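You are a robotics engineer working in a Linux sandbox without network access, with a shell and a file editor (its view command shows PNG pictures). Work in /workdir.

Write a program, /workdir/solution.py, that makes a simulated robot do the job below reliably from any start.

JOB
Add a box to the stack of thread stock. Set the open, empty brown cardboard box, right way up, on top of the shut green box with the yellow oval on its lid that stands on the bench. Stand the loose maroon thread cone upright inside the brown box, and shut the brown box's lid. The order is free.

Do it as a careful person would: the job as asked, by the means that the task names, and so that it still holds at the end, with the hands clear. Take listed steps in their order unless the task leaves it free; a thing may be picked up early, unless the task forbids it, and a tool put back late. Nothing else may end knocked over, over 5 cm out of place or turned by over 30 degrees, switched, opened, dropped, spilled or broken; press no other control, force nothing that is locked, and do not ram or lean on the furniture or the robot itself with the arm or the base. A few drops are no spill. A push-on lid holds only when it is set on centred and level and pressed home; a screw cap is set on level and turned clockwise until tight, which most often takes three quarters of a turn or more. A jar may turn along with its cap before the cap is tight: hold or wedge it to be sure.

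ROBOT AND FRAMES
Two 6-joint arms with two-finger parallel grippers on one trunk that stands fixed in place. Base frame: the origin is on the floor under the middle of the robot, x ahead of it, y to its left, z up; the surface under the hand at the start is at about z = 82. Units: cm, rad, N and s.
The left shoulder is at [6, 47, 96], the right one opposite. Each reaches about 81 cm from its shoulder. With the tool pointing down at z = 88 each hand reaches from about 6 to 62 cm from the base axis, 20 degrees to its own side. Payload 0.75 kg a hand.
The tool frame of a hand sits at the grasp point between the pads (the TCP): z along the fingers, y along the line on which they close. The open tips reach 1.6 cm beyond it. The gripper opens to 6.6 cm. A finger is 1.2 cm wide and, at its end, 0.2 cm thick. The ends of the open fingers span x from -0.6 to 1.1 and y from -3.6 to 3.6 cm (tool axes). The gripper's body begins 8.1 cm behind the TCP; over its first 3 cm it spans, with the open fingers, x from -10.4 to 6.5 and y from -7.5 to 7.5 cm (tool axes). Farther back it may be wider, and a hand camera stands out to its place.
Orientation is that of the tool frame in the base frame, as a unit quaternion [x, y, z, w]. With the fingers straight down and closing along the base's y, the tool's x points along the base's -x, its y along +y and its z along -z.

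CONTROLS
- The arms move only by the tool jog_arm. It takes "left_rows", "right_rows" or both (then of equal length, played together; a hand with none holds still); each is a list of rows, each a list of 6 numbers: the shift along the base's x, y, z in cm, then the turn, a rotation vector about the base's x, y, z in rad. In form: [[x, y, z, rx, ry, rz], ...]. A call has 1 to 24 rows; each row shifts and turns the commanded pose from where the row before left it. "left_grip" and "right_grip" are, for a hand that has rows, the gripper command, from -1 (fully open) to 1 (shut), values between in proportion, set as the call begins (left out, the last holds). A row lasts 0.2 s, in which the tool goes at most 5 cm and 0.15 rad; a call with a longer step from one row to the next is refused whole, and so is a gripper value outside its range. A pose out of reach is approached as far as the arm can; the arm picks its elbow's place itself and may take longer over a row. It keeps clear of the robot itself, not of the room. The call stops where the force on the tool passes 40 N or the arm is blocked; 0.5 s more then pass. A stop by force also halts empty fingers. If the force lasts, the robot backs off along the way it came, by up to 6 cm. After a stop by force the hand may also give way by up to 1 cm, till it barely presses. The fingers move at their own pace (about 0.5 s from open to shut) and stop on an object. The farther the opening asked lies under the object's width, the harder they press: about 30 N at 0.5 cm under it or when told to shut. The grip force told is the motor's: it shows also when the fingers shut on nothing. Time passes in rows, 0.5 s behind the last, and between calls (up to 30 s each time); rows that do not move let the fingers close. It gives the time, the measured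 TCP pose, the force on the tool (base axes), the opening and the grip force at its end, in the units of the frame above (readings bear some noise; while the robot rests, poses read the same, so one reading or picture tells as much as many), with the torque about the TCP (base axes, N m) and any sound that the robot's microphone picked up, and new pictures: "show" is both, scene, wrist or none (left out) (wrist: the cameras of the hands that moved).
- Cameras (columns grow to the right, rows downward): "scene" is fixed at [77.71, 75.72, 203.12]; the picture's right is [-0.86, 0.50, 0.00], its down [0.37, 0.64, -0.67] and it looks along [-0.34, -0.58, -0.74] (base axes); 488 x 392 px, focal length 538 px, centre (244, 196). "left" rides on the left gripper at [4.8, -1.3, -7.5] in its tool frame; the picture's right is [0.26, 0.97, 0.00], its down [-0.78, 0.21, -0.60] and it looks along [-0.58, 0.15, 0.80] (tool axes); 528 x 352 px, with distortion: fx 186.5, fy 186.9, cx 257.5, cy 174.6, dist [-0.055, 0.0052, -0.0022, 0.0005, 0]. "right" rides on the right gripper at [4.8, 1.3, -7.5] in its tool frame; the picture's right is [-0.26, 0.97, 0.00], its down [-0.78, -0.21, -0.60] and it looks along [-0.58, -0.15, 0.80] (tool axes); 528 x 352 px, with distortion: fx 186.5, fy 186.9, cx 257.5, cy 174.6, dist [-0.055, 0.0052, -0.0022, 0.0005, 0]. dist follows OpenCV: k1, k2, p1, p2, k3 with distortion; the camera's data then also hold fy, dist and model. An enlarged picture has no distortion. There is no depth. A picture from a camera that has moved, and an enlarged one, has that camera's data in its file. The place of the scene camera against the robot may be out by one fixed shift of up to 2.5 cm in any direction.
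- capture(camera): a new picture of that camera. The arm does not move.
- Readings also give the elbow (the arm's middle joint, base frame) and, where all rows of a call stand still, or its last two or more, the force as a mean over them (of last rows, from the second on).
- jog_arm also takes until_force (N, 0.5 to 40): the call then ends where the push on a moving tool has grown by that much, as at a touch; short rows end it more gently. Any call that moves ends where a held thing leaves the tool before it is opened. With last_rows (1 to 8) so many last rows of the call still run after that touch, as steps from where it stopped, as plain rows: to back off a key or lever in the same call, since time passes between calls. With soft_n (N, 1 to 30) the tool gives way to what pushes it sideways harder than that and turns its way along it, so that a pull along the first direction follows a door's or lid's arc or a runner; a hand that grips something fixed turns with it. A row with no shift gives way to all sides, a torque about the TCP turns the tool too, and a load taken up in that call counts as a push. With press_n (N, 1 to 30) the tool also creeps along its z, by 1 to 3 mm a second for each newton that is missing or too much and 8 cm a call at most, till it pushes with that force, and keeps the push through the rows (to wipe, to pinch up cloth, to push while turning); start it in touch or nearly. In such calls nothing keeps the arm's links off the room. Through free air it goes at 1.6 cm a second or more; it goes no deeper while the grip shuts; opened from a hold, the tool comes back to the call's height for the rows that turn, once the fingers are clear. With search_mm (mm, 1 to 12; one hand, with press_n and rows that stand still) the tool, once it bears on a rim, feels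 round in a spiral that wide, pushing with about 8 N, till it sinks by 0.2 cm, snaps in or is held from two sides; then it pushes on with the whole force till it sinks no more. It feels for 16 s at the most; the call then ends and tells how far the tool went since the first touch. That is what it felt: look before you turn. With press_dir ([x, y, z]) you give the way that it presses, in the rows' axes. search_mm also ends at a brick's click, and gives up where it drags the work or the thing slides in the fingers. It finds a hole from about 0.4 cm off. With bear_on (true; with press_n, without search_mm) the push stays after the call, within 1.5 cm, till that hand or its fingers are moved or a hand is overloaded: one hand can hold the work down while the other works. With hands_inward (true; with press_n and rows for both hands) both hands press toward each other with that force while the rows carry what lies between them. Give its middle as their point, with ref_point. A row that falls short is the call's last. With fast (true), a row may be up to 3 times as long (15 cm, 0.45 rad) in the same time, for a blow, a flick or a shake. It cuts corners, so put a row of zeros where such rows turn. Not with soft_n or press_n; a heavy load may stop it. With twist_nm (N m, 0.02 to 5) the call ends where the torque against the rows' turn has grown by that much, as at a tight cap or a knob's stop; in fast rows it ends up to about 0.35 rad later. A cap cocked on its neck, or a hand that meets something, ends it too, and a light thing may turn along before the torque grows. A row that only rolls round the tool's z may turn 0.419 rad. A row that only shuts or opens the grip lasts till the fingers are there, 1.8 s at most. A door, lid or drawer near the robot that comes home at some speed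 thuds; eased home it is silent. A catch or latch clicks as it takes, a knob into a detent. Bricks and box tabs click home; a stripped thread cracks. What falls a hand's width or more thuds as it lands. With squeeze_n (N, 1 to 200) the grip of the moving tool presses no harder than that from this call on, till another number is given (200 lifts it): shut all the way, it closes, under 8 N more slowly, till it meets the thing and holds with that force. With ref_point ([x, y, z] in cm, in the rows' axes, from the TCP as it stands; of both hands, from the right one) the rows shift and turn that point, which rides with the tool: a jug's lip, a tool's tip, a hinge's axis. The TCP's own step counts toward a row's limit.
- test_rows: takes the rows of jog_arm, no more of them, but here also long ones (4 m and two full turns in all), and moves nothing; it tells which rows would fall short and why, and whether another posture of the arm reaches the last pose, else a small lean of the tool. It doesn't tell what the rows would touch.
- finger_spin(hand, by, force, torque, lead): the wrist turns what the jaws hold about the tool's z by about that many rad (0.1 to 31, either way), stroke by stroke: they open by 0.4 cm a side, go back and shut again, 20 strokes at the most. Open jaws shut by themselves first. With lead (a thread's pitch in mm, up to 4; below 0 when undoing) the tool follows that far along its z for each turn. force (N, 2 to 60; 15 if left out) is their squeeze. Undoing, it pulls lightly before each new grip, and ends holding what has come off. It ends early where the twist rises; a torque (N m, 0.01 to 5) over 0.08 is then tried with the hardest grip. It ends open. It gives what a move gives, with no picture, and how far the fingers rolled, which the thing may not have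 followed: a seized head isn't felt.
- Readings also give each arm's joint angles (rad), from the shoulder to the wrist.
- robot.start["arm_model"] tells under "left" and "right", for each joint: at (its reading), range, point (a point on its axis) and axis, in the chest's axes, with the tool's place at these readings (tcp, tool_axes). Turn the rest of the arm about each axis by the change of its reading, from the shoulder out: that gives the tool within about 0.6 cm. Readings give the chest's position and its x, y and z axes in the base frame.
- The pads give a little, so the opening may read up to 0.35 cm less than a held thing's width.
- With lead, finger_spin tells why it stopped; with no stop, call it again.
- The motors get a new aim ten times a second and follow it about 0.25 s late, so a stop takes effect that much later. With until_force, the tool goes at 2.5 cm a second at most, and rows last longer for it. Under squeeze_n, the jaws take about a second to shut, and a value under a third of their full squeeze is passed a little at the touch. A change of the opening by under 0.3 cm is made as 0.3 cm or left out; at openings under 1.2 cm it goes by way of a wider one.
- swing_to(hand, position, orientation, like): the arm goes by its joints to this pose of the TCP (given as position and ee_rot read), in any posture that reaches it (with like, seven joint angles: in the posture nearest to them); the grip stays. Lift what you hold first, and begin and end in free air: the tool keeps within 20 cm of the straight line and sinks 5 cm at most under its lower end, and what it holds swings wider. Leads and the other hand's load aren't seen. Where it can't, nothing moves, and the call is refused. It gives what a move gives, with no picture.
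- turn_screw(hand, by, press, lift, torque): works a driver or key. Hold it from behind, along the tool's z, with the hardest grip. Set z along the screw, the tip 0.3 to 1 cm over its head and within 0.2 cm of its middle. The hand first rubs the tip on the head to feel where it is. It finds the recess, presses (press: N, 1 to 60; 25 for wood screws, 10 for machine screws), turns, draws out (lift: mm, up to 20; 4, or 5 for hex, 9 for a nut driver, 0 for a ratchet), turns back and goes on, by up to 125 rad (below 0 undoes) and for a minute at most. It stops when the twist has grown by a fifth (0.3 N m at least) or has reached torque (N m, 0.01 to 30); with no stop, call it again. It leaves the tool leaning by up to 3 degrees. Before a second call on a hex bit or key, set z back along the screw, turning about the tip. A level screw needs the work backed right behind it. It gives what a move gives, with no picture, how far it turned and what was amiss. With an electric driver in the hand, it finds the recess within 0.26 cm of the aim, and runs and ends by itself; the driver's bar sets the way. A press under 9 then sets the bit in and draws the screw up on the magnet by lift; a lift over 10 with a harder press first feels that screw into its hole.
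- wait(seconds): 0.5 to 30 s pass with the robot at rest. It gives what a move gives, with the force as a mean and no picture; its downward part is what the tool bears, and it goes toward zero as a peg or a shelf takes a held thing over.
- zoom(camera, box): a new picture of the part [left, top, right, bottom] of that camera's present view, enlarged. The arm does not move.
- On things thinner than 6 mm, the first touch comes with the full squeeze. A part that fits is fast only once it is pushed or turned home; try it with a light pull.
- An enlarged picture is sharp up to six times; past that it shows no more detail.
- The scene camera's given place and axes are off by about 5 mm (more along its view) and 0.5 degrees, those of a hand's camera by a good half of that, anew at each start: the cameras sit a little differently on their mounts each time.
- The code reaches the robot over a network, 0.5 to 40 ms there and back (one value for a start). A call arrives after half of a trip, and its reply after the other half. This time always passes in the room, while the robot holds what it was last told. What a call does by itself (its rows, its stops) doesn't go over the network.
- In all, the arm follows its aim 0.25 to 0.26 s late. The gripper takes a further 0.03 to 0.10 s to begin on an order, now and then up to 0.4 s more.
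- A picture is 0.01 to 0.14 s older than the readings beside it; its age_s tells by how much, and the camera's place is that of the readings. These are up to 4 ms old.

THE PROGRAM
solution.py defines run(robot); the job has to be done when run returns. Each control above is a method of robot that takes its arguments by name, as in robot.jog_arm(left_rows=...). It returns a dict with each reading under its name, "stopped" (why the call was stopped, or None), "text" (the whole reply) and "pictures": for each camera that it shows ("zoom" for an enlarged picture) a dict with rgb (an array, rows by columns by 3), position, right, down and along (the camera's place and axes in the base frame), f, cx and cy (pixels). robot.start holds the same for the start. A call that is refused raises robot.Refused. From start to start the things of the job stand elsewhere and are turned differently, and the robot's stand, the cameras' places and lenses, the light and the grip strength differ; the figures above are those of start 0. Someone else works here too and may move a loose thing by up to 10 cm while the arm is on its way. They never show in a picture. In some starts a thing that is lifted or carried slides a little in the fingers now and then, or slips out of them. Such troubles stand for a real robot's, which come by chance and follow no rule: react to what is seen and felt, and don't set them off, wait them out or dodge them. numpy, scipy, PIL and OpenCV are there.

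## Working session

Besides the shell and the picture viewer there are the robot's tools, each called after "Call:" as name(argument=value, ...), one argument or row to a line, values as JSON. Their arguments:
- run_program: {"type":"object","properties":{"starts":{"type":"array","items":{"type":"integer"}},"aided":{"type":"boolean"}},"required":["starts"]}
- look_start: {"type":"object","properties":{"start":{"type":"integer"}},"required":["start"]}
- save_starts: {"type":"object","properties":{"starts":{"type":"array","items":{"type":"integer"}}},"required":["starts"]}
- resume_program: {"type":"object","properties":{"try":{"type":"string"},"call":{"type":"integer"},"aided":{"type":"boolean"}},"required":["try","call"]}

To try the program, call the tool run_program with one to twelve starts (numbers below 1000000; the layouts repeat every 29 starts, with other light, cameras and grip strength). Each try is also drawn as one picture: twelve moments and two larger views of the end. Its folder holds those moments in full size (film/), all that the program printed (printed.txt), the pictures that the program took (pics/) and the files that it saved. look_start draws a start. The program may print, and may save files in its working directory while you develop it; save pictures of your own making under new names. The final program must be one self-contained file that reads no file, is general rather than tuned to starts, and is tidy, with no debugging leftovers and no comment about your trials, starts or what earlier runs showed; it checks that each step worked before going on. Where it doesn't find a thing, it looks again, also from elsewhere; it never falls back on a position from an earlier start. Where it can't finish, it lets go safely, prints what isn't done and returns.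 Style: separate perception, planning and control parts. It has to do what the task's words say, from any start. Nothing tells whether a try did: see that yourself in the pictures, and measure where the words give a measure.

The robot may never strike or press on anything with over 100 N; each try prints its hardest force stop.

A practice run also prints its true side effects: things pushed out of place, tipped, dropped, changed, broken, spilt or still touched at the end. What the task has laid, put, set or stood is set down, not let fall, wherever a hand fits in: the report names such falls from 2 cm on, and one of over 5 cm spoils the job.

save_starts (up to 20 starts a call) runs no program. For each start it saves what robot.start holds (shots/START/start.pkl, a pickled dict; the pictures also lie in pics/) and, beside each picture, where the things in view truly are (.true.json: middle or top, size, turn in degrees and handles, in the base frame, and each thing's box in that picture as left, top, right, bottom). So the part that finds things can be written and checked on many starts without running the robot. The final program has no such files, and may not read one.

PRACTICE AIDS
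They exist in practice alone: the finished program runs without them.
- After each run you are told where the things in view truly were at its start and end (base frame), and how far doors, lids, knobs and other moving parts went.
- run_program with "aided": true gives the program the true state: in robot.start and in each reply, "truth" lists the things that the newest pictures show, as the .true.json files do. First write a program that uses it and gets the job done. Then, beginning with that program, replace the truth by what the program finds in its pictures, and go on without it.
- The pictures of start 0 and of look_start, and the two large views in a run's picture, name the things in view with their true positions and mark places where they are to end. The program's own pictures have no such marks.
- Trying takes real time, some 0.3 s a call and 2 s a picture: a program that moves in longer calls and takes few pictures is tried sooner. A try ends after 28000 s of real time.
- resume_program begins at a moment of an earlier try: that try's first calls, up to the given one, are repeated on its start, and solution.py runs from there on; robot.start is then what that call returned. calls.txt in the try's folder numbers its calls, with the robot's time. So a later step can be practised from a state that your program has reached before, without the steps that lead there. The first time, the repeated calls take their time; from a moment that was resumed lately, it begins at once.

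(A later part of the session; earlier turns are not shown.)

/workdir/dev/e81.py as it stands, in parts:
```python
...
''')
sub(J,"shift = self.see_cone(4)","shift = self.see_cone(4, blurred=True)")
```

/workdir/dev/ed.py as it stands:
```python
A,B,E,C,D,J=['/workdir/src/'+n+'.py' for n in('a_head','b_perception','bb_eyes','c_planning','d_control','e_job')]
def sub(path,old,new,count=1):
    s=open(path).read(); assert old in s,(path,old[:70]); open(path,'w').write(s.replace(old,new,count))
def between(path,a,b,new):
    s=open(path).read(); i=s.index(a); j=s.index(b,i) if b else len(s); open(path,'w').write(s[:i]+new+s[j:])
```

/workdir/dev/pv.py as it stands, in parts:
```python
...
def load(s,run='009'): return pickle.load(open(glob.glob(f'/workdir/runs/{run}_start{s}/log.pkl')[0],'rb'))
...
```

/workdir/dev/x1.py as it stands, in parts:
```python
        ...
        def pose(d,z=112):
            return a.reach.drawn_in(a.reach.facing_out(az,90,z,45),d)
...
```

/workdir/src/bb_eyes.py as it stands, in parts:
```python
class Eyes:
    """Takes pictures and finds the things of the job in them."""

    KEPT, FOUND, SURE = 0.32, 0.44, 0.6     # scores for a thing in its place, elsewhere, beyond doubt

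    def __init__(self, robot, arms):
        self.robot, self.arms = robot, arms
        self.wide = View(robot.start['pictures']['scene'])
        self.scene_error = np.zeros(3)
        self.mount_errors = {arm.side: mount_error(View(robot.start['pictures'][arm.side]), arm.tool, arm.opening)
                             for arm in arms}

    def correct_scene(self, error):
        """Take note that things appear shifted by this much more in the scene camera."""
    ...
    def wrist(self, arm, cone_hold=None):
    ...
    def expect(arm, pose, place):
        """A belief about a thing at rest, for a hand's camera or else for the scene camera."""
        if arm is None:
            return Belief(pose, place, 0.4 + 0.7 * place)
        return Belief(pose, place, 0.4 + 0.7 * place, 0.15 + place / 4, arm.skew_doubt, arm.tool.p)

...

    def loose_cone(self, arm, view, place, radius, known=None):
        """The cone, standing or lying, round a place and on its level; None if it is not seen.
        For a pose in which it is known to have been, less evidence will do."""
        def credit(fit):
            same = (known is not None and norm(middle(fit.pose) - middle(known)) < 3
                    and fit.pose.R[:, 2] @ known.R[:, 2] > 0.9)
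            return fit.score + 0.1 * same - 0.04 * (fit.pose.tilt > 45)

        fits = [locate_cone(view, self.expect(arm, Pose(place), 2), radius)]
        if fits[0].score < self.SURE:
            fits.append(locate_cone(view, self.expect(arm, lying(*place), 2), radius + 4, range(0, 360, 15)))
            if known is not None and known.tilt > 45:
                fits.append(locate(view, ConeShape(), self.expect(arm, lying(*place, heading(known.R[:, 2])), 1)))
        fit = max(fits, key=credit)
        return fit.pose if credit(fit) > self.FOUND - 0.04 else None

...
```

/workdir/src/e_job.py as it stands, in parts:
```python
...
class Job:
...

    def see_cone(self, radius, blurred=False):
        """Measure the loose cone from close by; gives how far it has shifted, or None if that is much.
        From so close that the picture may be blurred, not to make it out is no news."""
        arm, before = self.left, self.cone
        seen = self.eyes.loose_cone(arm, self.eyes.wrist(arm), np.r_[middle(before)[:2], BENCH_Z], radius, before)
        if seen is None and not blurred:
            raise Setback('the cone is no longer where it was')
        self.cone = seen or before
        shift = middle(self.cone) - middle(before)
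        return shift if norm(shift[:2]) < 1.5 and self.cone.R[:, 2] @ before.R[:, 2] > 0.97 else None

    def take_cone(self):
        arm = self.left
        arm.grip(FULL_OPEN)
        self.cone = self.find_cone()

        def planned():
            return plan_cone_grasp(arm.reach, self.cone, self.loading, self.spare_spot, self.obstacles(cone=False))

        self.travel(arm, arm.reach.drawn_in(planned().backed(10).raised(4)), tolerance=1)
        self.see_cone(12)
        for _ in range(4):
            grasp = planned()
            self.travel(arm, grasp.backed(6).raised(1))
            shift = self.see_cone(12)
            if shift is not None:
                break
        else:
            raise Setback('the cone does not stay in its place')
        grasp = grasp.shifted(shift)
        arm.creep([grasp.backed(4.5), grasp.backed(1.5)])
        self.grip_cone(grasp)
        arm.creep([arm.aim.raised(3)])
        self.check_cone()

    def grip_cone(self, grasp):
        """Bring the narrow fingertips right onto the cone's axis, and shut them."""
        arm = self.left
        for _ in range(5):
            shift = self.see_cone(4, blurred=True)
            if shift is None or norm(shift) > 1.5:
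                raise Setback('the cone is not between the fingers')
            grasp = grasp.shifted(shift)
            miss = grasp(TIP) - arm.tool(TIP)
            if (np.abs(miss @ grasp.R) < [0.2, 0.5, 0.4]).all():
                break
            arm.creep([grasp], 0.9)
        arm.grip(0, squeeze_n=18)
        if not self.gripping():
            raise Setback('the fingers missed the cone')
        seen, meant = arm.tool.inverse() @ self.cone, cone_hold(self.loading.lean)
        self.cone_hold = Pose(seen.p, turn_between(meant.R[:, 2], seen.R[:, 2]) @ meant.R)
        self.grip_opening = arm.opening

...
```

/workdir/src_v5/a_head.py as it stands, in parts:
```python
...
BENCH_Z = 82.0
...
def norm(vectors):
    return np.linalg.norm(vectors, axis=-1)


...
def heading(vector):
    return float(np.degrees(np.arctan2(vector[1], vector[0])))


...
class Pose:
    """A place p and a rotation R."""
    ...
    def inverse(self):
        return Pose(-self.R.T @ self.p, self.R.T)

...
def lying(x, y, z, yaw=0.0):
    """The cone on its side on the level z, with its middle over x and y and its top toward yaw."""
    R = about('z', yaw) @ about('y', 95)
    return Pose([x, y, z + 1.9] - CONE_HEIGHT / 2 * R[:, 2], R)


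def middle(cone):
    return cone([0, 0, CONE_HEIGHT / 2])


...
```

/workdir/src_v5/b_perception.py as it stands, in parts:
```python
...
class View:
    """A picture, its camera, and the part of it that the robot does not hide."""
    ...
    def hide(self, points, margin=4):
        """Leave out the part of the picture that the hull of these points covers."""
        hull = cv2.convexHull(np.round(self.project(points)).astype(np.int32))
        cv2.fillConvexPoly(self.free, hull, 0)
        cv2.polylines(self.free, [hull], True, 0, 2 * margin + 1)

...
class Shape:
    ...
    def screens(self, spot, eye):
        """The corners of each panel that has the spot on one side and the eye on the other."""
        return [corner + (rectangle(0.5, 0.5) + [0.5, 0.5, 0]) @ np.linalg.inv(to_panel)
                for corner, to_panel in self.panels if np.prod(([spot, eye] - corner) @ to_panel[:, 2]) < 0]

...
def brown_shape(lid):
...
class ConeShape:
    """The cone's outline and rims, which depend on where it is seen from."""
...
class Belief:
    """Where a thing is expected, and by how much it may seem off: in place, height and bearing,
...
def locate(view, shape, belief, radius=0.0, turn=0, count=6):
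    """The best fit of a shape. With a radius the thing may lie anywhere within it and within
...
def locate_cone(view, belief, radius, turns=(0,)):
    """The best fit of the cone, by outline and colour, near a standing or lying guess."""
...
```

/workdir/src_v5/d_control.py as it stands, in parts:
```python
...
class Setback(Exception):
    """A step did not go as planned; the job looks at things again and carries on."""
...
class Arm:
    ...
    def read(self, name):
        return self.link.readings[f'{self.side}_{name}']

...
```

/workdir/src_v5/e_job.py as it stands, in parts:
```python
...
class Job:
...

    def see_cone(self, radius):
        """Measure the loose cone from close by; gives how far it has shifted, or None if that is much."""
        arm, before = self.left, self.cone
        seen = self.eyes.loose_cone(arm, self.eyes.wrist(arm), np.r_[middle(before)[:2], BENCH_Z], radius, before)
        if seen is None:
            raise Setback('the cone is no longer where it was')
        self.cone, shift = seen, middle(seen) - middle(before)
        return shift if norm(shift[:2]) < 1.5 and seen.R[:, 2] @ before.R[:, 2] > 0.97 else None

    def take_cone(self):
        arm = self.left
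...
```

```bash
cd /workdir; awk '/take_box/{exit} $1>=87{print}' runs/029_start64/trace.txt | grep -v "creep\|grip right\|grip left -1" | cut -c1-135 | head -70; echo; awk '/take_box/{exit} {print}' runs/029_start70/trace.txt | grep -v "creep\|grip right\|grip left -1" | cut -c1-135 | tail -n +9 | head -60
```

```text
 88   fit35 C wrist 0.54/74 s0 t1.8 d[ 0.1  0.  -0.1] err[ 0.4  0.2 -0.1] y0 t*0 
 88   fit36 C wrist 0.30/74 s3 t97.7 d[ 9.5 -2.   1.2] err[ 1.5 -0.4 -1.5] y0 t*0 
 90   fit37 C wrist 0.52/74 s1 t2.1 d[ 0.2  0.1 -0.1] err[ 0.5  0.2 -0.1] y0 t*0 
 90   fit38 C wrist 0.33/74 s4 t93.1 d[10.2 -2.5 -1.3] err[ 2.2 -0.7 -3.7] y0 t*0 
 91   grip left 1.00 -> 3.78 | B/G[ 23.1  16.6 -11.8] y-116 t0 C/B[ 40.8 -37.4  -0.4] t0 L110 => B/G[ 23.1  16.6 -11.8] y-116 t0 C/B[ 4
 93   check_cone tip [-0.1 -0.   4.7] W3.78 lean 14
 97   grip left 1.00 -> 0.0 | B/G[ 23.1  16.6 -11.8] y-116 t0 C/B[ 40.4 -31.5  -0.4] t39 L110 => B/G[ 23.1  16.6 -11.8] y-116 t0 C/B[ 3
 97 recover B/G[ 23.1  16.6 -11.8] y-116 t0 C/B[ 37.2 -31.3  -2.9] t95 L110 maxtilt 0
103 take_cone B/G[ 23.1  16.6 -11.8] y-116 t0 C/B[ 37.2 -31.3  -2.9] t95 L110 maxtilt 0
107   fit39 C wrist 0.17/77 s0 t0.9 d[ 3.  -1.6 -0.1] err[-2.3  1.4  2.3] y0 t*95 
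107   fit40 C wrist 0.37/74 s0 t94.1 d[ 5.6 -0.7  0.1] err[-0.2  0.3  0.2] y0 t*95 
109   fit41 C wrist 0.00/0 s0 t0.0 d[0. 0. 0.] err[3.  1.1 2.4] y0 t*95 
109   fit42 C wrist 0.44/74 s0 t95.9 d[-2.6  2.  -0.2] err[-0.2  0.9 -0.3] y0 t*95 
111   fit43 C wrist 0.01/77 s0 t1.8 d[-5.  -0.1  0.2] err[-2.   1.1  2.6] y0 t*95 
111   fit44 C wrist 0.47/74 s0 t94.6 d[-1.8  1.  -0.1] err[ 0.5 -0.2 -0.1] y0 t*95 
113   fit45 C wrist 0.39/74 s0 t1.6 d[-1.8  0.5 -0.3] err[-1.4  0.3  2.1] y0 t*95 
113   fit46 C wrist 0.40/74 s1 t94.6 d[ 0.   2.1 -0.7] err[-0.1 -0.3 -0.7] y0 t*95 
117   fit47 C wrist 0.42/68 s1 t2.1 d[ 1.1 -0.3 -0.2] err[ 0.9 -0.7  2.2] y0 t*95 
117   fit48 C wrist 0.34/74 s2 t93.5 d[ 0.2  2.9 -1.1] err[-0.5  0.4 -1. ] y0 t*95 
123   fit49 C wrist 0.07/74 s0 t1.8 d[-2.8  2.3 -0.1] err[-2.   1.5  2.4] y0 t*95 
123   fit50 C wrist 0.45/74 s3 t94.6 d[ 0.2  3.1 -0.4] err[ 0.6  0.2 -0.4] y0 t*95 
126   fit51 C wrist 0.42/74 s4 t4.2 d[-2.5  1.  -0.6] err[-1.9  0.9  1.8] y0 t*95 
126   fit52 C wrist 0.40/74 s1 t93.9 d[ 0.1  1.8 -0.6] err[ 0.1 -0.2 -0.5] y0 t*95 
131   fit53 C wrist 0.42/68 s5 t6.6 d[-1.2  1.5 -0.5] err[-1.4  0.9  1.9] y0 t*95 
131   fit54 C wrist 0.35/74 s3 t96.5 d[-0.1  2.5 -0.3] err[-0.4  0.4 -0.4] y0 t*95 
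131 SETBACK the cone is not between the fingers
131 recover B/G[ 23.1  16.6 -11.8] y-116 t0 C/B[ 37.2 -31.3  -2.9] t95 L110 maxtilt 0
139 take_cone B/G[ 23.1  16.6 -11.8] y-116 t0 C/B[ 37.2 -31.3  -2.9] t95 L110 maxtilt 0
142   fit55 C wrist 0.19/77 s0 t0.7 d[-1.1  0.2  0. ] err[-2.2  1.5  2.5] y0 t*95 
142   fit56 C wrist 0.40/74 s0 t94.7 d[ 1.8  1.1 -0.1] err[ 0.1  0.3 -0.1] y0 t*95 
144   fit57 C wrist 0.21/77 s1 t1.8 d[-4.  -0.9 -0. ] err[-1.1  0.2  2.4] y0 t*95 
144   fit58 C wrist 0.40/74 s0 t96.1 d[-2.5  2.  -0.2] err[-0.2  0.9 -0.3] y0 t*95 
146   fit59 C wrist 0.09/77 s0 t1.9 d[-2.4  0.9 -0.1] err[0.5 1.9 2.4] y0 t*95 
146   fit60 C wrist 0.42/74 s0 t94.7 d[-1.9  1.  -0.1] err[ 0.5 -0.2 -0.1] y0 t*95 
148   fit61 C wrist 0.04/77 s0 t1.7 d[ -5.4 -20.    0.4] err[-2.3  1.2  2.8] y0 t*95 
148   fit62 C wrist 0.43/74 s0 t96.4 d[ -2.2 -19.2  -0.6] err[ 0.1 -0.6 -0.7] y0 t*95 
150   fit63 C wrist 0.00/0 s0 t0.0 d[0. 0. 0.] err[18.   1.1  2.4] y0 t*95 
150   fit64 C wrist 0.14/74 s1 t93.1 d[18.5 -8.9  1.4] err[36.  -9.8  1.5] y0 t*95 
152   fit65 C wrist 0.07/77 s0 t1.0 d[ 3.1 12.7  0.3] err[-2.   1.7  2.8] y0 t*95 
152   fit66 C wrist 0.39/74 s0 t94.8 d[ 6.1 13.4 -0.1] err[ 0.5  0.3 -0.1] y0 t*95 
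152 SETBACK the cone is not to be seen
152 recover B/G[ 23.1  16.6 -11.8] y-116 t0 C/B[ 37.2 -31.3  -2.9] t95 L110 maxtilt 0
155 take_cone B/G[ 23.1  16.6 -11.8] y-116 t0 C/B[ 37.2 -31.3  -2.9] t95 L110 maxtilt 0
158   fit67 C wrist 0.21/77 s1 t1.2 d[-1.2  0.3  0.2] err[-2.2  1.6  2.6] y0 t*95 
158   fit68 C wrist 0.42/74 s0 t94.6 d[ 1.7  1.1 -0.1] err[ 0.   0.2 -0. ] y0 t*95 
160   fit69 C wrist 0.00/0 s0 t0.0 d[0. 0. 0.] err[3.  1.1 2.4] y0 t*95 
160   fit70 C wrist 0.45/74 s0 t96.3 d[-2.5  2.  -0.3] err[-0.2  0.9 -0.4] y0 t*95 
162   fit71 C wrist 0.39/74 s0 t1.4 d[-1.9 -0.2  0.1] err[-2.1  0.6  2.5] y0 t*95 
162   fit72 C wrist 0.38/74 s1 t95.0 d[ 0.6  0.8 -0.5] err[-0.2 -0.5 -0.5] y0 t*95 
166   fit73 C wrist 0.38/68 s1 t2.4 d[ 1.1 -0.1 -0.2] err[ 0.9 -0.7  2.2] y0 t*95 
166   fit74 C wrist 0.35/74 s3 t93.4 d[ 0.2  3.2 -1.3] err[-0.6  0.4 -1.1] y0 t*95 
172   fit75 C wrist 0.27/54 s3 t3.3 d[ 0.2 -1.4 -0.9] err[-0.3 -0.8  1.5] y0 t*95 
172   fit76 C wrist 0.36/74 s0 t95.4 d[ 1.1  1.9 -0.4] err[-0.1  0.2 -0.4] y0 t*95 
174   fit77 C wrist 0.30/53 s0 t1.8 d[-1.6 -1.7 -0.1] err[-1.8 -1.4  2.3] y0 t*95 
174   fit78 C wrist 0.35/74 s1 t95.6 d[ 0.6  2.1 -0.4] err[-0.   0.2 -0.5] y0 t*95 
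176   fit79 C wrist 0.32/53 s1 t3.2 d[-0.5  0.1  0.3] err[-0.5  0.6  2.8] y0 t*95 
176   fit80 C wrist 0.35/74 s1 t95.6 d[ 0.5  2.  -0.4] err[-0.   0.2 -0.4] y0 t*95 
178   fit81 C wrist 0.35/53 s3 t1.8 d[-0.5 -1.2 -0.9] err[-0.5 -0.9  1.5] y0 t*95 
178   fit82 C wrist 0.35/74 s1 t95.5 d[ 0.5  2.1 -0.5] err[-0.   0.3 -0.5] y0 t*95 
180   fit83 C wrist 0.36/52 s1 t2.9 d[-0.4  0.1  0.1] err[-0.5  0.6  2.6] y0 t*95 
180   fit84 C wrist 0.34/74 s1 t95.6 d[ 0.5  1.9 -0.4] err[-0.   0.2 -0.4] y0 t*95 
182   grip left 1.00 -> 3.89 | B/G[ 23.1  16.6 -11.8] y-116 t0 C/B[ 37.2 -31.3  -2.9] t95 L110 => B/G[ 23.1  16.6 -11.8] y-116 t0 C/B[ 
184   check_cone tip [0.4 0.1 4.1] W3.89 lean 73
184 stand_cone B/G[ 23.1  16.6 -11.8] y-116 t0 C/B[ 37.1 -31.3  -0.9] t96 L110 maxtilt 0
189   check_cone tip [0.4 0.1 4.1] W3.89 lean 73
199   set_down True at 0.6 stretch 41.4 lean 74
208 take_cone B/G[ 23.1  16.6 -11.8] y-116 t0 C/B[ 41.1 -37.3  -0.4] t0 L110 maxtilt 0
211   fit85 C wrist 0.59/77 s1 t2.0 d[-0.5  0.5 -0.1] err[ 0.2  0.3 -0.2] y0 t*0 
211   fit86 C wrist 0.38/74 s0 t94.1 d[-0.4  2.2  0.2] err[ 0.1  0.4 -2.3] y0 t*0 
214   fit87 C wrist 0.65/74 s1 t1.8 d[ 0.3 -0.1 -0.2] err[ 0.3  0.2 -0.2] y0 t*0 

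  8   loading ((0.0, -2.3), 10)
  8 take_cone B/G[ 22.7   2.9 -11.8] y-53 t0 C/B[-30.7 -32.   -0.4] t0 L110 maxtilt 0
 11   fit06 C wrist 0.44/77 s1 t1.1 d[ 8.5 -0.  -0.3] err[ 0.3  1.4 -0.3] y0 t*0 
 11   fit07 C wrist 0.34/77 s0 t93.8 d[18.   0.4 -0.6] err[ 1.3  1.4 -3.1] y0 t*0 
 13   fit08 C wrist 0.64/77 s0 t1.3 d[ 0.1 -1.  -0.3] err[ 0.4  0.3 -0.3] y0 t*0 
 16   fit09 C wrist 0.62/74 s0 t1.9 d[ 0.  -0.1 -0. ] err[ 0.3  0.2 -0.1] y0 t*0 
 21   fit10 C wrist 0.58/74 s0 t1.9 d[ 0.1 -0.1 -0. ] err[ 0.3 -0.  -0.1] y0 t*0 
 21   fit11 C wrist 0.30/74 s2 t97.7 d[ 9.7 -2.9  0.8] err[ 1.9 -0.7 -1.9] y0 t*0 
 24   fit12 C wrist 0.55/74 s1 t2.3 d[0.1 0.1 0. ] err[ 0.3 -0.1 -0. ] y0 t*0 
 24   fit13 C wrist 0.30/74 s0 t95.7 d[10.2 -0.8  0.4] err[ 2.  -0.  -2.2] y0 t*0 
 26   fit14 C wrist 0.55/74 s1 t2.1 d[0.1 0.2 0.1] err[ 0.3 -0.   0. ] y0 t*0 
 26   fit15 C wrist 0.33/74 s1 t95.8 d[10.3 -0.6  0.4] err[ 2.   0.  -2.1] y0 t*0 
 28   fit16 C wrist 0.55/74 s1 t2.0 d[0.1 0.  0.1] err[ 0.3 -0.1  0. ] y0 t*0 
 28   fit17 C wrist 0.32/74 s1 t95.6 d[10.2 -0.8  0.4] err[ 2.  -0.  -2.1] y0 t*0 
 29   grip left 1.00 -> 3.8 | B/G[ 22.7   2.9 -11.8] y-53 t0 C/B[-30.7 -32.   -0.4] t0 L110 => B/G[ 22.7   2.9 -11.8] y-53 t0 C/B[-30.9
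 31   check_cone tip [-0.1  0.1  6.9] W3.32 lean 9
 31 stand_cone B/G[ 22.7   2.9 -11.8] y-53 t0 C/B[-30.6 -32.2  -0.3] t0 L110 maxtilt 0
 31   check_cone tip [-0.1  0.1  6.9] W3.32 lean 9
 38   set_down True at -0.0 stretch 45.8 lean 13
 49 take_cone B/G[ 22.7   2.9 -11.8] y-53 t0 C/B[-30.9 -31.7  -0.4] t0 L110 maxtilt 0
 53   fit18 C wrist 0.60/77 s1 t2.2 d[-0.2  1.  -0.1] err[ 0.2  0.9 -0.2] y0 t*0 
 53   fit19 C wrist 0.39/74 s1 t94.0 d[-0.1  2.9  0.2] err[ 0.2  1.  -2.2] y0 t*0 
 56   fit20 C wrist 0.62/77 s0 t1.6 d[ 0.2 -0.4 -0.3] err[ 0.4  0.4 -0.3] y0 t*0 
 59   fit21 C wrist 0.00/0 s0 t0.0 d[0. 0. 0.] err[ 6.9 -5.2 -0.1] y0 t*0 
 59   fit22 C wrist 0.00/0 s0 t95.0 d[0. 0. 0.] err[ 6.9 -5.2 -2.5] y0 t*0 
 59 SETBACK the cone is no longer where it was
 59 recover B/G[ 22.7   2.9 -11.8] y-53 t0 C/B[-29.1 -40.1  -0.4] t0 L110 maxtilt 0
 66 take_cone B/G[ 22.7   2.9 -11.8] y-53 t0 C/B[-29.1 -40.1  -0.4] t0 L110 maxtilt 0
 69   fit23 C wrist 0.57/77 s1 t2.3 d[-6.5  6.  -0.2] err[ 0.3  0.7 -0.2] y0 t*0 
 69   fit24 C wrist 0.26/74 s0 t95.9 d[-8.   7.5  0.2] err[-1.2  1.3 -2.4] y0 t*0 
 72   fit25 C wrist 0.64/74 s0 t1.7 d[ 0.1 -0.4 -0.2] err[ 0.4  0.3 -0.3] y0 t*0 
 74   fit26 C wrist 0.64/74 s0 t1.9 d[ 0.1 -0.1 -0.1] err[ 0.3  0.1 -0.1] y0 t*0 
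 79   fit27 C wrist 0.61/74 s0 t1.8 d[ 0.1 -0.   0. ] err[ 0.3 -0.  -0. ] y0 t*0 
 82   fit28 C wrist 0.59/74 s0 t1.9 d[ 0.1  0.1 -0. ] err[ 0.3 -0.  -0.1] y0 t*0 
 82   fit29 C wrist 0.30/74 s0 t95.0 d[10.4 -0.5  0. ] err[ 2.1  0.1 -2.5] y0 t*0 
 83   grip left 1.00 -> 3.78 | B/G[ 22.7   2.9 -11.8] y-53 t0 C/B[-29.1 -40.1  -0.4] t0 L110 => B/G[ 22.7   2.9 -11.8] y-53 t0 C/B[-29.
 85   check_cone tip [-0.1  0.1  4.7] W3.78 lean 10
 90   SOUND ['heard: thud']
 91   grip left 1.00 -> 0.09
 91 recover B/G[ 22.7   2.9 -11.8] y-53 t0 C/B[-24.8 -39.7  -2.9] t95 L110 maxtilt 0
 97 take_cone B/G[ 22.7   2.9 -11.8] y-53 t0 C/B[-24.8 -39.7  -2.9] t95 L110 maxtilt 0
101   fit30 C wrist 0.02/77 s0 t0.7 d[3.2 2.  0.1] err[-2.7  0.2  2.5] y0 t*95 
101   fit31 C wrist 0.39/74 s0 t96.1 d[ 6.1  1.9 -0.4] err[-0.1  1.4 -0.5] y0 t*95 
103   fit32 C wrist 0.34/77 s1 t2.0 d[-2.5  2.2 -0.3] err[-1.3  1.2  2.2] y0 t*95 
103   fit33 C wrist 0.43/74 s0 t94.4 d[-1.4  1.2  0. ] err[-0.3  1.4  0.1] y0 t*95 
105   fit34 C wrist 0.16/77 s0 t0.3 d[-1.8  1.1 -0.1] err[-0.5 -0.1  2.3] y0 t*95 
105   fit35 C wrist 0.47/74 s1 t94.3 d[ 7.1  3.2 -0.8] err[-0.1  0.8 -0.8] y0 t*95 
108   fit36 C wrist 0.29/74 s0 t1.2 d[-0.6 -0.1 -0.1] err[-0.7  0.8  2.3] y0 t*95 
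108   fit37 C wrist 0.43/74 s0 t96.6 d[ 0.1 -1.3 -0.1] err[-0.1  0.8 -0.2] y0 t*95 
114   fit38 C wrist 0.00/0 s0 t0.0 d[0. 0. 0.] err[-0.2  1.   2.4] y0 t*95 
114   fit39 C wrist 0.22/71 s2 t91.7 d[ 1.2 -1.5 -0.4] err[ 0.8  0.7 -0.2] y0 t*95 
114 SETBACK the cone is no longer where it was
114 recover B/G[ 22.7   2.9 -11.8] y-53 t0 C/B[-24.8 -39.7  -2.9] t95 L110 maxtilt 0
120 take_cone B/G[ 22.7   2.9 -11.8] y-53 t0 C/B[-24.8 -39.7  -2.9] t95 L110 maxtilt 0
123   fit40 C wrist 0.21/77 s0 t0.7 d[-3.7 -0.9 -0. ] err[0.2 1.4 2.4] y0 t*95 
123   fit41 C wrist 0.47/74 s1 t97.1 d[-3.5 -2.4 -0.2] err[ 0.2  1.1 -0.4] y0 t*95 
125   fit42 C wrist 0.33/74 s1 t2.3 d[ 0.  -0.7 -0.3] err[0.1 0.4 2.2] y0 t*95 
125   fit43 C wrist 0.44/74 s0 t95.1 d[ 0.1 -2.  -0. ] err[ 0.2  0.4 -0. ] y0 t*95 
128   fit44 C wrist 0.37/74 s4 t2.5 d[-0.5 -0.2 -1.2] err[-0.3 -0.   1.2] y0 t*95 
128   fit45 C wrist 0.49/74 s1 t94.3 d[-0.  -1.5 -0.6] err[-0.   0.1 -0.6] y0 t*95 
```

```bash
cd /workdir; nproc; cat dev/build.py; sed -n 1,40p dev/t23.py
```

```text
2
import sys,glob
s=''.join(open(f).read() for f in sorted(glob.glob('/workdir/src/*.py')))
for f in sys.argv[1:]: s+='\n'+open(f).read()
open('/workdir/solution.py','w').write(s)
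compile(s,'solution','exec'); print(len(s.splitlines()),'lines')
import sys,glob,re,numpy as np
for d in sorted(sum((glob.glob(f'/workdir/runs/{r}_start*') for r in sys.argv[1:]),[])):
    T=open(d+'/trace.txt').read().splitlines(); Jg={int(l.split()[0]):l for l in open(d+'/jogs.txt')}
    ph=''; first=False; rels=[]; o=''
    for l in T:
        m=re.search(r'loading \(\(([^)]*)\)',l)
        if m: place=np.array(eval(m[1]))
        m=re.match(r' *(\d+) ([a-zA-Z_]+) .*maxtilt',l)
        if m: ph=m[2]; first=True
        def st(s):
            m=re.search(r'B/G\[([^\]]*)\] y(-?\d+) t(\d+)',s); p=np.array(m[1].split(),float)
            return '%5.1f %5.1f y%-3s t%-2s'%(*(p[:2]-place),m[2],m[3])
        m=re.match(r' *(\d+) +fit\d+ B scene (\S+) s(\d+) t(\S+)',l)
        if m and ph=='put_box' and first:
            first=False; n=int(m[1]); k=max(i for i in Jg if i<n); o+='before '+st(Jg[k])+' fit %s s%s t%s'%(m[2],m[3],m[4])
        if ph=='put_box' and not first and 'grip right -0.27' in l: o+=' | '+st(Jg[int(l.split()[0])-1])
    print(d.split('/')[-1].ljust(13),o)
```

```bash
cd /workdir; cat > dev/s3.py <<'E'
# dataset of cone pictures: one record per picture
import glob,pickle,sys,numpy as np
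out=[];seen=set()
for d in sorted(glob.glob('/workdir/runs/02[1-9]_*'))[::-1]:
    st=d.split('start')[-1]
    try: R=pickle.load(open(d+'/rec.pkl','rb'))
    except: continue
    if not R or 'C' not in R[-1]['truth']: continue
    key=(st,d.split('/')[-1][:3] in('027','028','029'))
    if key in seen: continue
    seen.add(key); last=None
    for r in R:
        if r['kind']!='C' or 'C' not in r['truth']: continue
        if last is not None and np.allclose(last,r['origin']): continue
        last=r['origin']
        out.append(dict(run=d.split('/')[-1],n=r['n'],phase=r['phase'],pic=r['pic'],origin=r['origin'],axes=r['axes'],free=r['free'],guess=r['guess'],fit=r['fit'],truth=r['truth']['C']))
print(len(out),len(seen))
pickle.dump(out,open('/tmp/cones.pkl','wb'))
import collections
for ph in ('take_cone','look_inside'):
    s=[(round(o['fit'][2],2),o['run'],o['n'],round(float(np.linalg.norm(o['origin']-o['truth']['centre'])))) for o in out if o['phase']==ph and o['truth']['tilt']<10 and np.linalg.norm(o['fit'][0][:2]-o['truth']['centre'][:2])<3]
    s.sort(); print(ph,len(s),np.percentile([x[0] for x in s],[1,5,25,50,75])); print(s[:25])
E
python dev/s3.py
```

```text
575 45
take_cone 373 [0.4672 0.52   0.57   0.62   0.66  ]
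[(0.08, '029_start69', 7, 32), (0.44, '023_start40', 6, 34), (0.44, '029_start70', 6, 42), (0.46, '029_start64', 11, 22), (0.47, '024_start57', 17, 10), (0.47, '029_start68', 15, 10), (0.48, '021_start21', 6, 39), (0.48, '027_start53', 51, 9), (0.48, '029_start64', 9, 48), (0.49, '027_start53', 55, 9), (0.49, '028_start63', 8, 22), (0.5, '023_start41', 6, 42), (0.5, '029_start64', 17, 12), (0.5, '029_start64', 19, 11), (0.51, '023_start48', 8, 20), (0.51, '024_start57', 15, 11), (0.51, '027_start53', 57, 9), (0.52, '026_start53', 13, 11), (0.52, '026_start53', 15, 10), (0.52, '027_start53', 13, 11), (0.52, '027_start53', 15, 10), (0.52, '027_start53', 49, 11), (0.52, '027_start53', 53, 9), (0.52, '029_start64', 13, 20), (0.52, '029_start64', 37, 10)]
look_inside 43 [0.4642 0.5    0.53   0.58   0.62  ]
[(0.46, '028_start66', 49, 23), (0.47, '029_start69', 52, 19), (0.5, '023_start40', 30, 19), (0.5, '023_start44', 30, 24), (0.5, '027_start53', 73, 18), (0.5, '029_start64', 114, 19), (0.51, '023_start43', 28, 20), (0.52, '023_start46', 35, 20), (0.52, '024_start57', 37, 19), (0.52, '024_start59', 48, 19), (0.52, '025_start60', 33, 19), (0.54, '021_start26', 34, 19), (0.54, '026_start58', 41, 19), (0.54, '029_start70', 72, 19), (0.55, '023_start41', 31, 19), (0.56, '021_start21', 34, 19), (0.56, '027_start51', 64, 19), (0.56, '029_start65', 46, 20), (0.57, '024_start62', 30, 23), (0.57, '026_start3', 43, 19), (0.58, '024_start52', 37, 20), (0.58, '028_start58', 55, 19), (0.58, '028_start63', 68, 19), (0.58, '029_start68', 56, 22), (0.59, '021_start18', 27, 19)]
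```

```bash
cd /workdir; cat > dev/s4.py <<'E'
import sys,pickle,glob,numpy as np
src=''.join(open(f).read() for f in sorted(glob.glob('/workdir/src/*.py'))); exec(src)
D=pickle.load(open('/tmp/cones.pkl','rb'))
def mk(o):
    v=View(o['pic']); v.origin=o['origin']; v.axes=o['axes']; v.free=o['free'].astype(np.float32); return v
res=[]
for o in D:
    c=np.array(o['truth']['centre'])
    if o['phase']!='take_cone' or norm(o['origin']-c)<28 or o['truth']['tilt']>10: continue
    v=mk(o); v.hide(c+np.array(list(itertools.product((-4,4),(-4,4),(-5,5)))),3)
    place=np.array([*o['guess'][0][:2],BENCH_Z]); piv=o['origin']
    ex=lambda p:Belief(p,2,1.8,0.65,2.5,piv)
    a=locate_cone(v,ex(Pose(place)),22); b=locate_cone(v,ex(lying(*place)),26,range(0,360,15))
    res.append((round(max(a.score,b.score-.04),2),round(a.score,2),round(b.score,2),o['run'],o['n'],np.round(a.pose.p if a.score>b.score-.04 else b.pose.p)))
res.sort(key=lambda r:-r[0]); print(len(res))
for r in res[:12]: print(r)
E
time python dev/s4.py
```

```text
74
(0.12, 0.0, 0.16, '029_start65', 23, array([28.,  4., 84.]))
(0.1, 0.0, 0.14, '021_start11', 8, array([20.,  9., 85.]))
(0.09, 0.0, 0.13, '028_start66', 30, array([23.,  1., 84.]))
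(0.07, 0.0, 0.11, '029_start69', 9, array([20., 11., 86.]))
(0.06, 0.0, 0.1, '029_start70', 18, array([70., 20., 86.]))
(0.05, 0.0, 0.09, '029_start64', 27, array([65., 22., 83.]))
(0.04, 0.0, 0.08, '029_start64', 7, array([68., 17., 84.]))
(0.04, 0.0, 0.08, '029_start64', 85, array([65., 22., 83.]))
(0.04, 0.0, 0.08, '028_start66', 25, array([23.,  5., 84.]))
(0.03, 0.0, 0.07, '029_start64', 9, array([23.,  4., 85.]))
(0.01, 0.0, 0.05, '029_start70', 23, array([70., 20., 86.]))
(0.01, 0.0, 0.05, '021_start15', 10, array([ 22., -11.,  84.]))
real	1m44.789s
user	1m29.204s
sys	0m15.540s
```

```bash
cd /workdir; cat > dev/e82.py <<'E'
from ed import *
between(J,"    def see_cone","    def take_cone",'''    def see_cone(self, radius):
        """Measure the loose cone from close by; gives how far it has shifted, or None if that is much."""
        arm, before = self.left, self.cone
        seen = self.eyes.loose_cone(arm, self.eyes.wrist(arm), np.r_[middle(before)[:2], BENCH_Z], radius, before)
        if seen is None:
            raise Setback('the cone is no longer where it was')
        self.cone, shift = seen, middle(seen) - middle(before)
        return shift if norm(shift[:2]) < 1.5 and seen.R[:, 2] @ before.R[:, 2] > 0.97 else None

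''')
sub(J,"shift = self.see_cone(4, blurred=True)","shift = self.see_cone(4)")
between(E,"    def loose_cone",None,'''    def loose_cone(self, arm, view, place, radius, known=None, least=GLIMPSED):
        """The cone, standing or lying, round a place and on its level; None if it is not seen.
        From close by the two can look alike, so a pose in which it is known to have been is
        preferred, the more so as a lying cone does not get up."""
        was_lying = known is not None and known.tilt > 45

        def credit(fit):
            same = (known is not None and norm(middle(fit.pose) - middle(known)) < 3
                    and fit.pose.R[:, 2] @ known.R[:, 2] > 0.9)
            return fit.score + (0.2 if was_lying else 0.1) * same - 0.04 * (fit.pose.tilt > 45)

        fits = [locate_cone(view, self.expect(arm, Pose(place), 2), radius)]
        if fits[0].score < self.SURE:
            fits.append(locate_cone(view, self.expect(arm, lying(*place), 2), radius + 4, range(0, 360, 15)))
            if was_lying:
                fits.append(locate(view, ConeShape(), self.expect(arm, lying(*place, heading(known.R[:, 2])), 1)))
        fits = [fit for fit in fits if fit.score > least]
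        return max(fits, key=credit).pose if fits else None

    def cone_in_box(self, arm, box, lid, place):
        view = self.wrist(arm)
        for corners in brown_shape(lid).screens(*box.inverse()([place, view.origin])):
            view.hide(box(corners), 2)
        return self.loose_cone(arm, view, place, 6, least=self.FOUND - 0.04)
''')
sub(E,"    KEPT, FOUND, SURE = 0.32, 0.44, 0.6     # scores for a thing in its place, elsewhere, beyond doubt\n","""    KEPT, FOUND, SURE = 0.32, 0.44, 0.6     # scores for a thing in its place, elsewhere, beyond doubt
    GLIMPSED = 0.27                         # for the cone, which its colour tells from all else
""")
E
cd dev && python e82.py && cd .. && cat > dev/s5.py <<'E'
# far and near views: does loose_cone get the attitude right without a known pose?
import sys,pickle,glob,numpy as np
src=''.join(open(f).read() for f in sorted(glob.glob('/workdir/src/*.py'))); exec(src)
D=pickle.load(open('/tmp/cones.pkl','rb'))
def mk(o):
    v=View(o['pic']); v.origin=o['origin']; v.axes=o['axes']; v.free=o['free'].astype(np.float32); return v
n=0
for o in D:
    c=np.array(o['truth']['centre'])
    if o['phase']!='take_cone' or norm(o['origin']-c)<28: continue
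    if o['truth']['tilt']<10 and o['fit'][2]>0.6: continue
    v=mk(o); place=np.array([*o['guess'][0][:2],BENCH_Z]); piv=o['origin']
    ex=lambda p:Belief(p,2,1.8,0.65,2.5,piv)
    a=locate_cone(v,ex(Pose(place)),22); b=locate_cone(v,ex(lying(*place)),26,range(0,360,15)); n+=1
    best=max(a.score,b.score); ly=b.score-.04>a.score
    if best<.4 or ly!=(o['truth']['tilt']>45): print(o['run'],o['n'],'tilt',o['truth']['tilt'],'%.2f %.2f'%(a.score,b.score),'dist %.0f'%norm(c[:2]-place[:2]),np.round(middle((b if ly else a).pose)-c,1))
print(n)
E
time python dev/s5.py
```

```text
029_start70 30 tilt 95 0.02 0.39 dist 6 [-0.   1.3 -0.6]
029_start69 7 tilt 0 0.08 0.13 dist 16 [ 0.5  2.7 -2.6]
029_start64 7 tilt 0 0.00 0.00 dist 16 [-10.8  11.8  -0.1]
029_start64 39 tilt 95 0.17 0.37 dist 6 [-0.2  0.3  0.2]
029_start64 55 tilt 95 0.18 0.40 dist 2 [ 0.1  0.3 -0.1]
029_start64 63 tilt 95 0.00 0.14 dist 18 [35.9 -9.7  1.6]
029_start64 65 tilt 95 0.07 0.39 dist 12 [ 0.5  0.4 -0.1]
028_start63 20 tilt 95 0.08 0.39 dist 3 [ 1.   1.2 -0.4]
028_start63 22 tilt 95 0.16 0.40 dist 18 [ 0.5  2.2 -0.6]
028_start63 24 tilt 95 0.25 0.38 dist 14 [ 0.6  0.8 -0.1]
028_start63 26 tilt 95 0.15 0.38 dist 17 [0.4 0.3 0.4]
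028_start58 14 tilt 95 0.18 0.39 dist 6 [-0.3  0.5  0.1]
028_start58 18 tilt 95 0.08 0.37 dist 5 [0.1 0.7 0. ]
028_start55 6 tilt 0 0.00 0.00 dist 15 [14.2  5.7 -0.1]
024_start57 7 tilt 0 0.00 0.00 dist 17 [12.7 11.9 -0.1]
024_start55 6 tilt 0 0.00 0.00 dist 15 [14.3  5.7 -0.1]
021_start26 6 tilt 0 0.00 0.00 dist 15 [14.2  5.7 -0.1]
021_start11 6 tilt 0 0.00 0.00 dist 16 [14.4  8.1 -0.1]
77
real	2m1.302s
user	1m53.036s
sys	0m8.420s
```

```bash
cd /workdir; python dev/build.py dev/trace.py
```

```text
2006 lines
```

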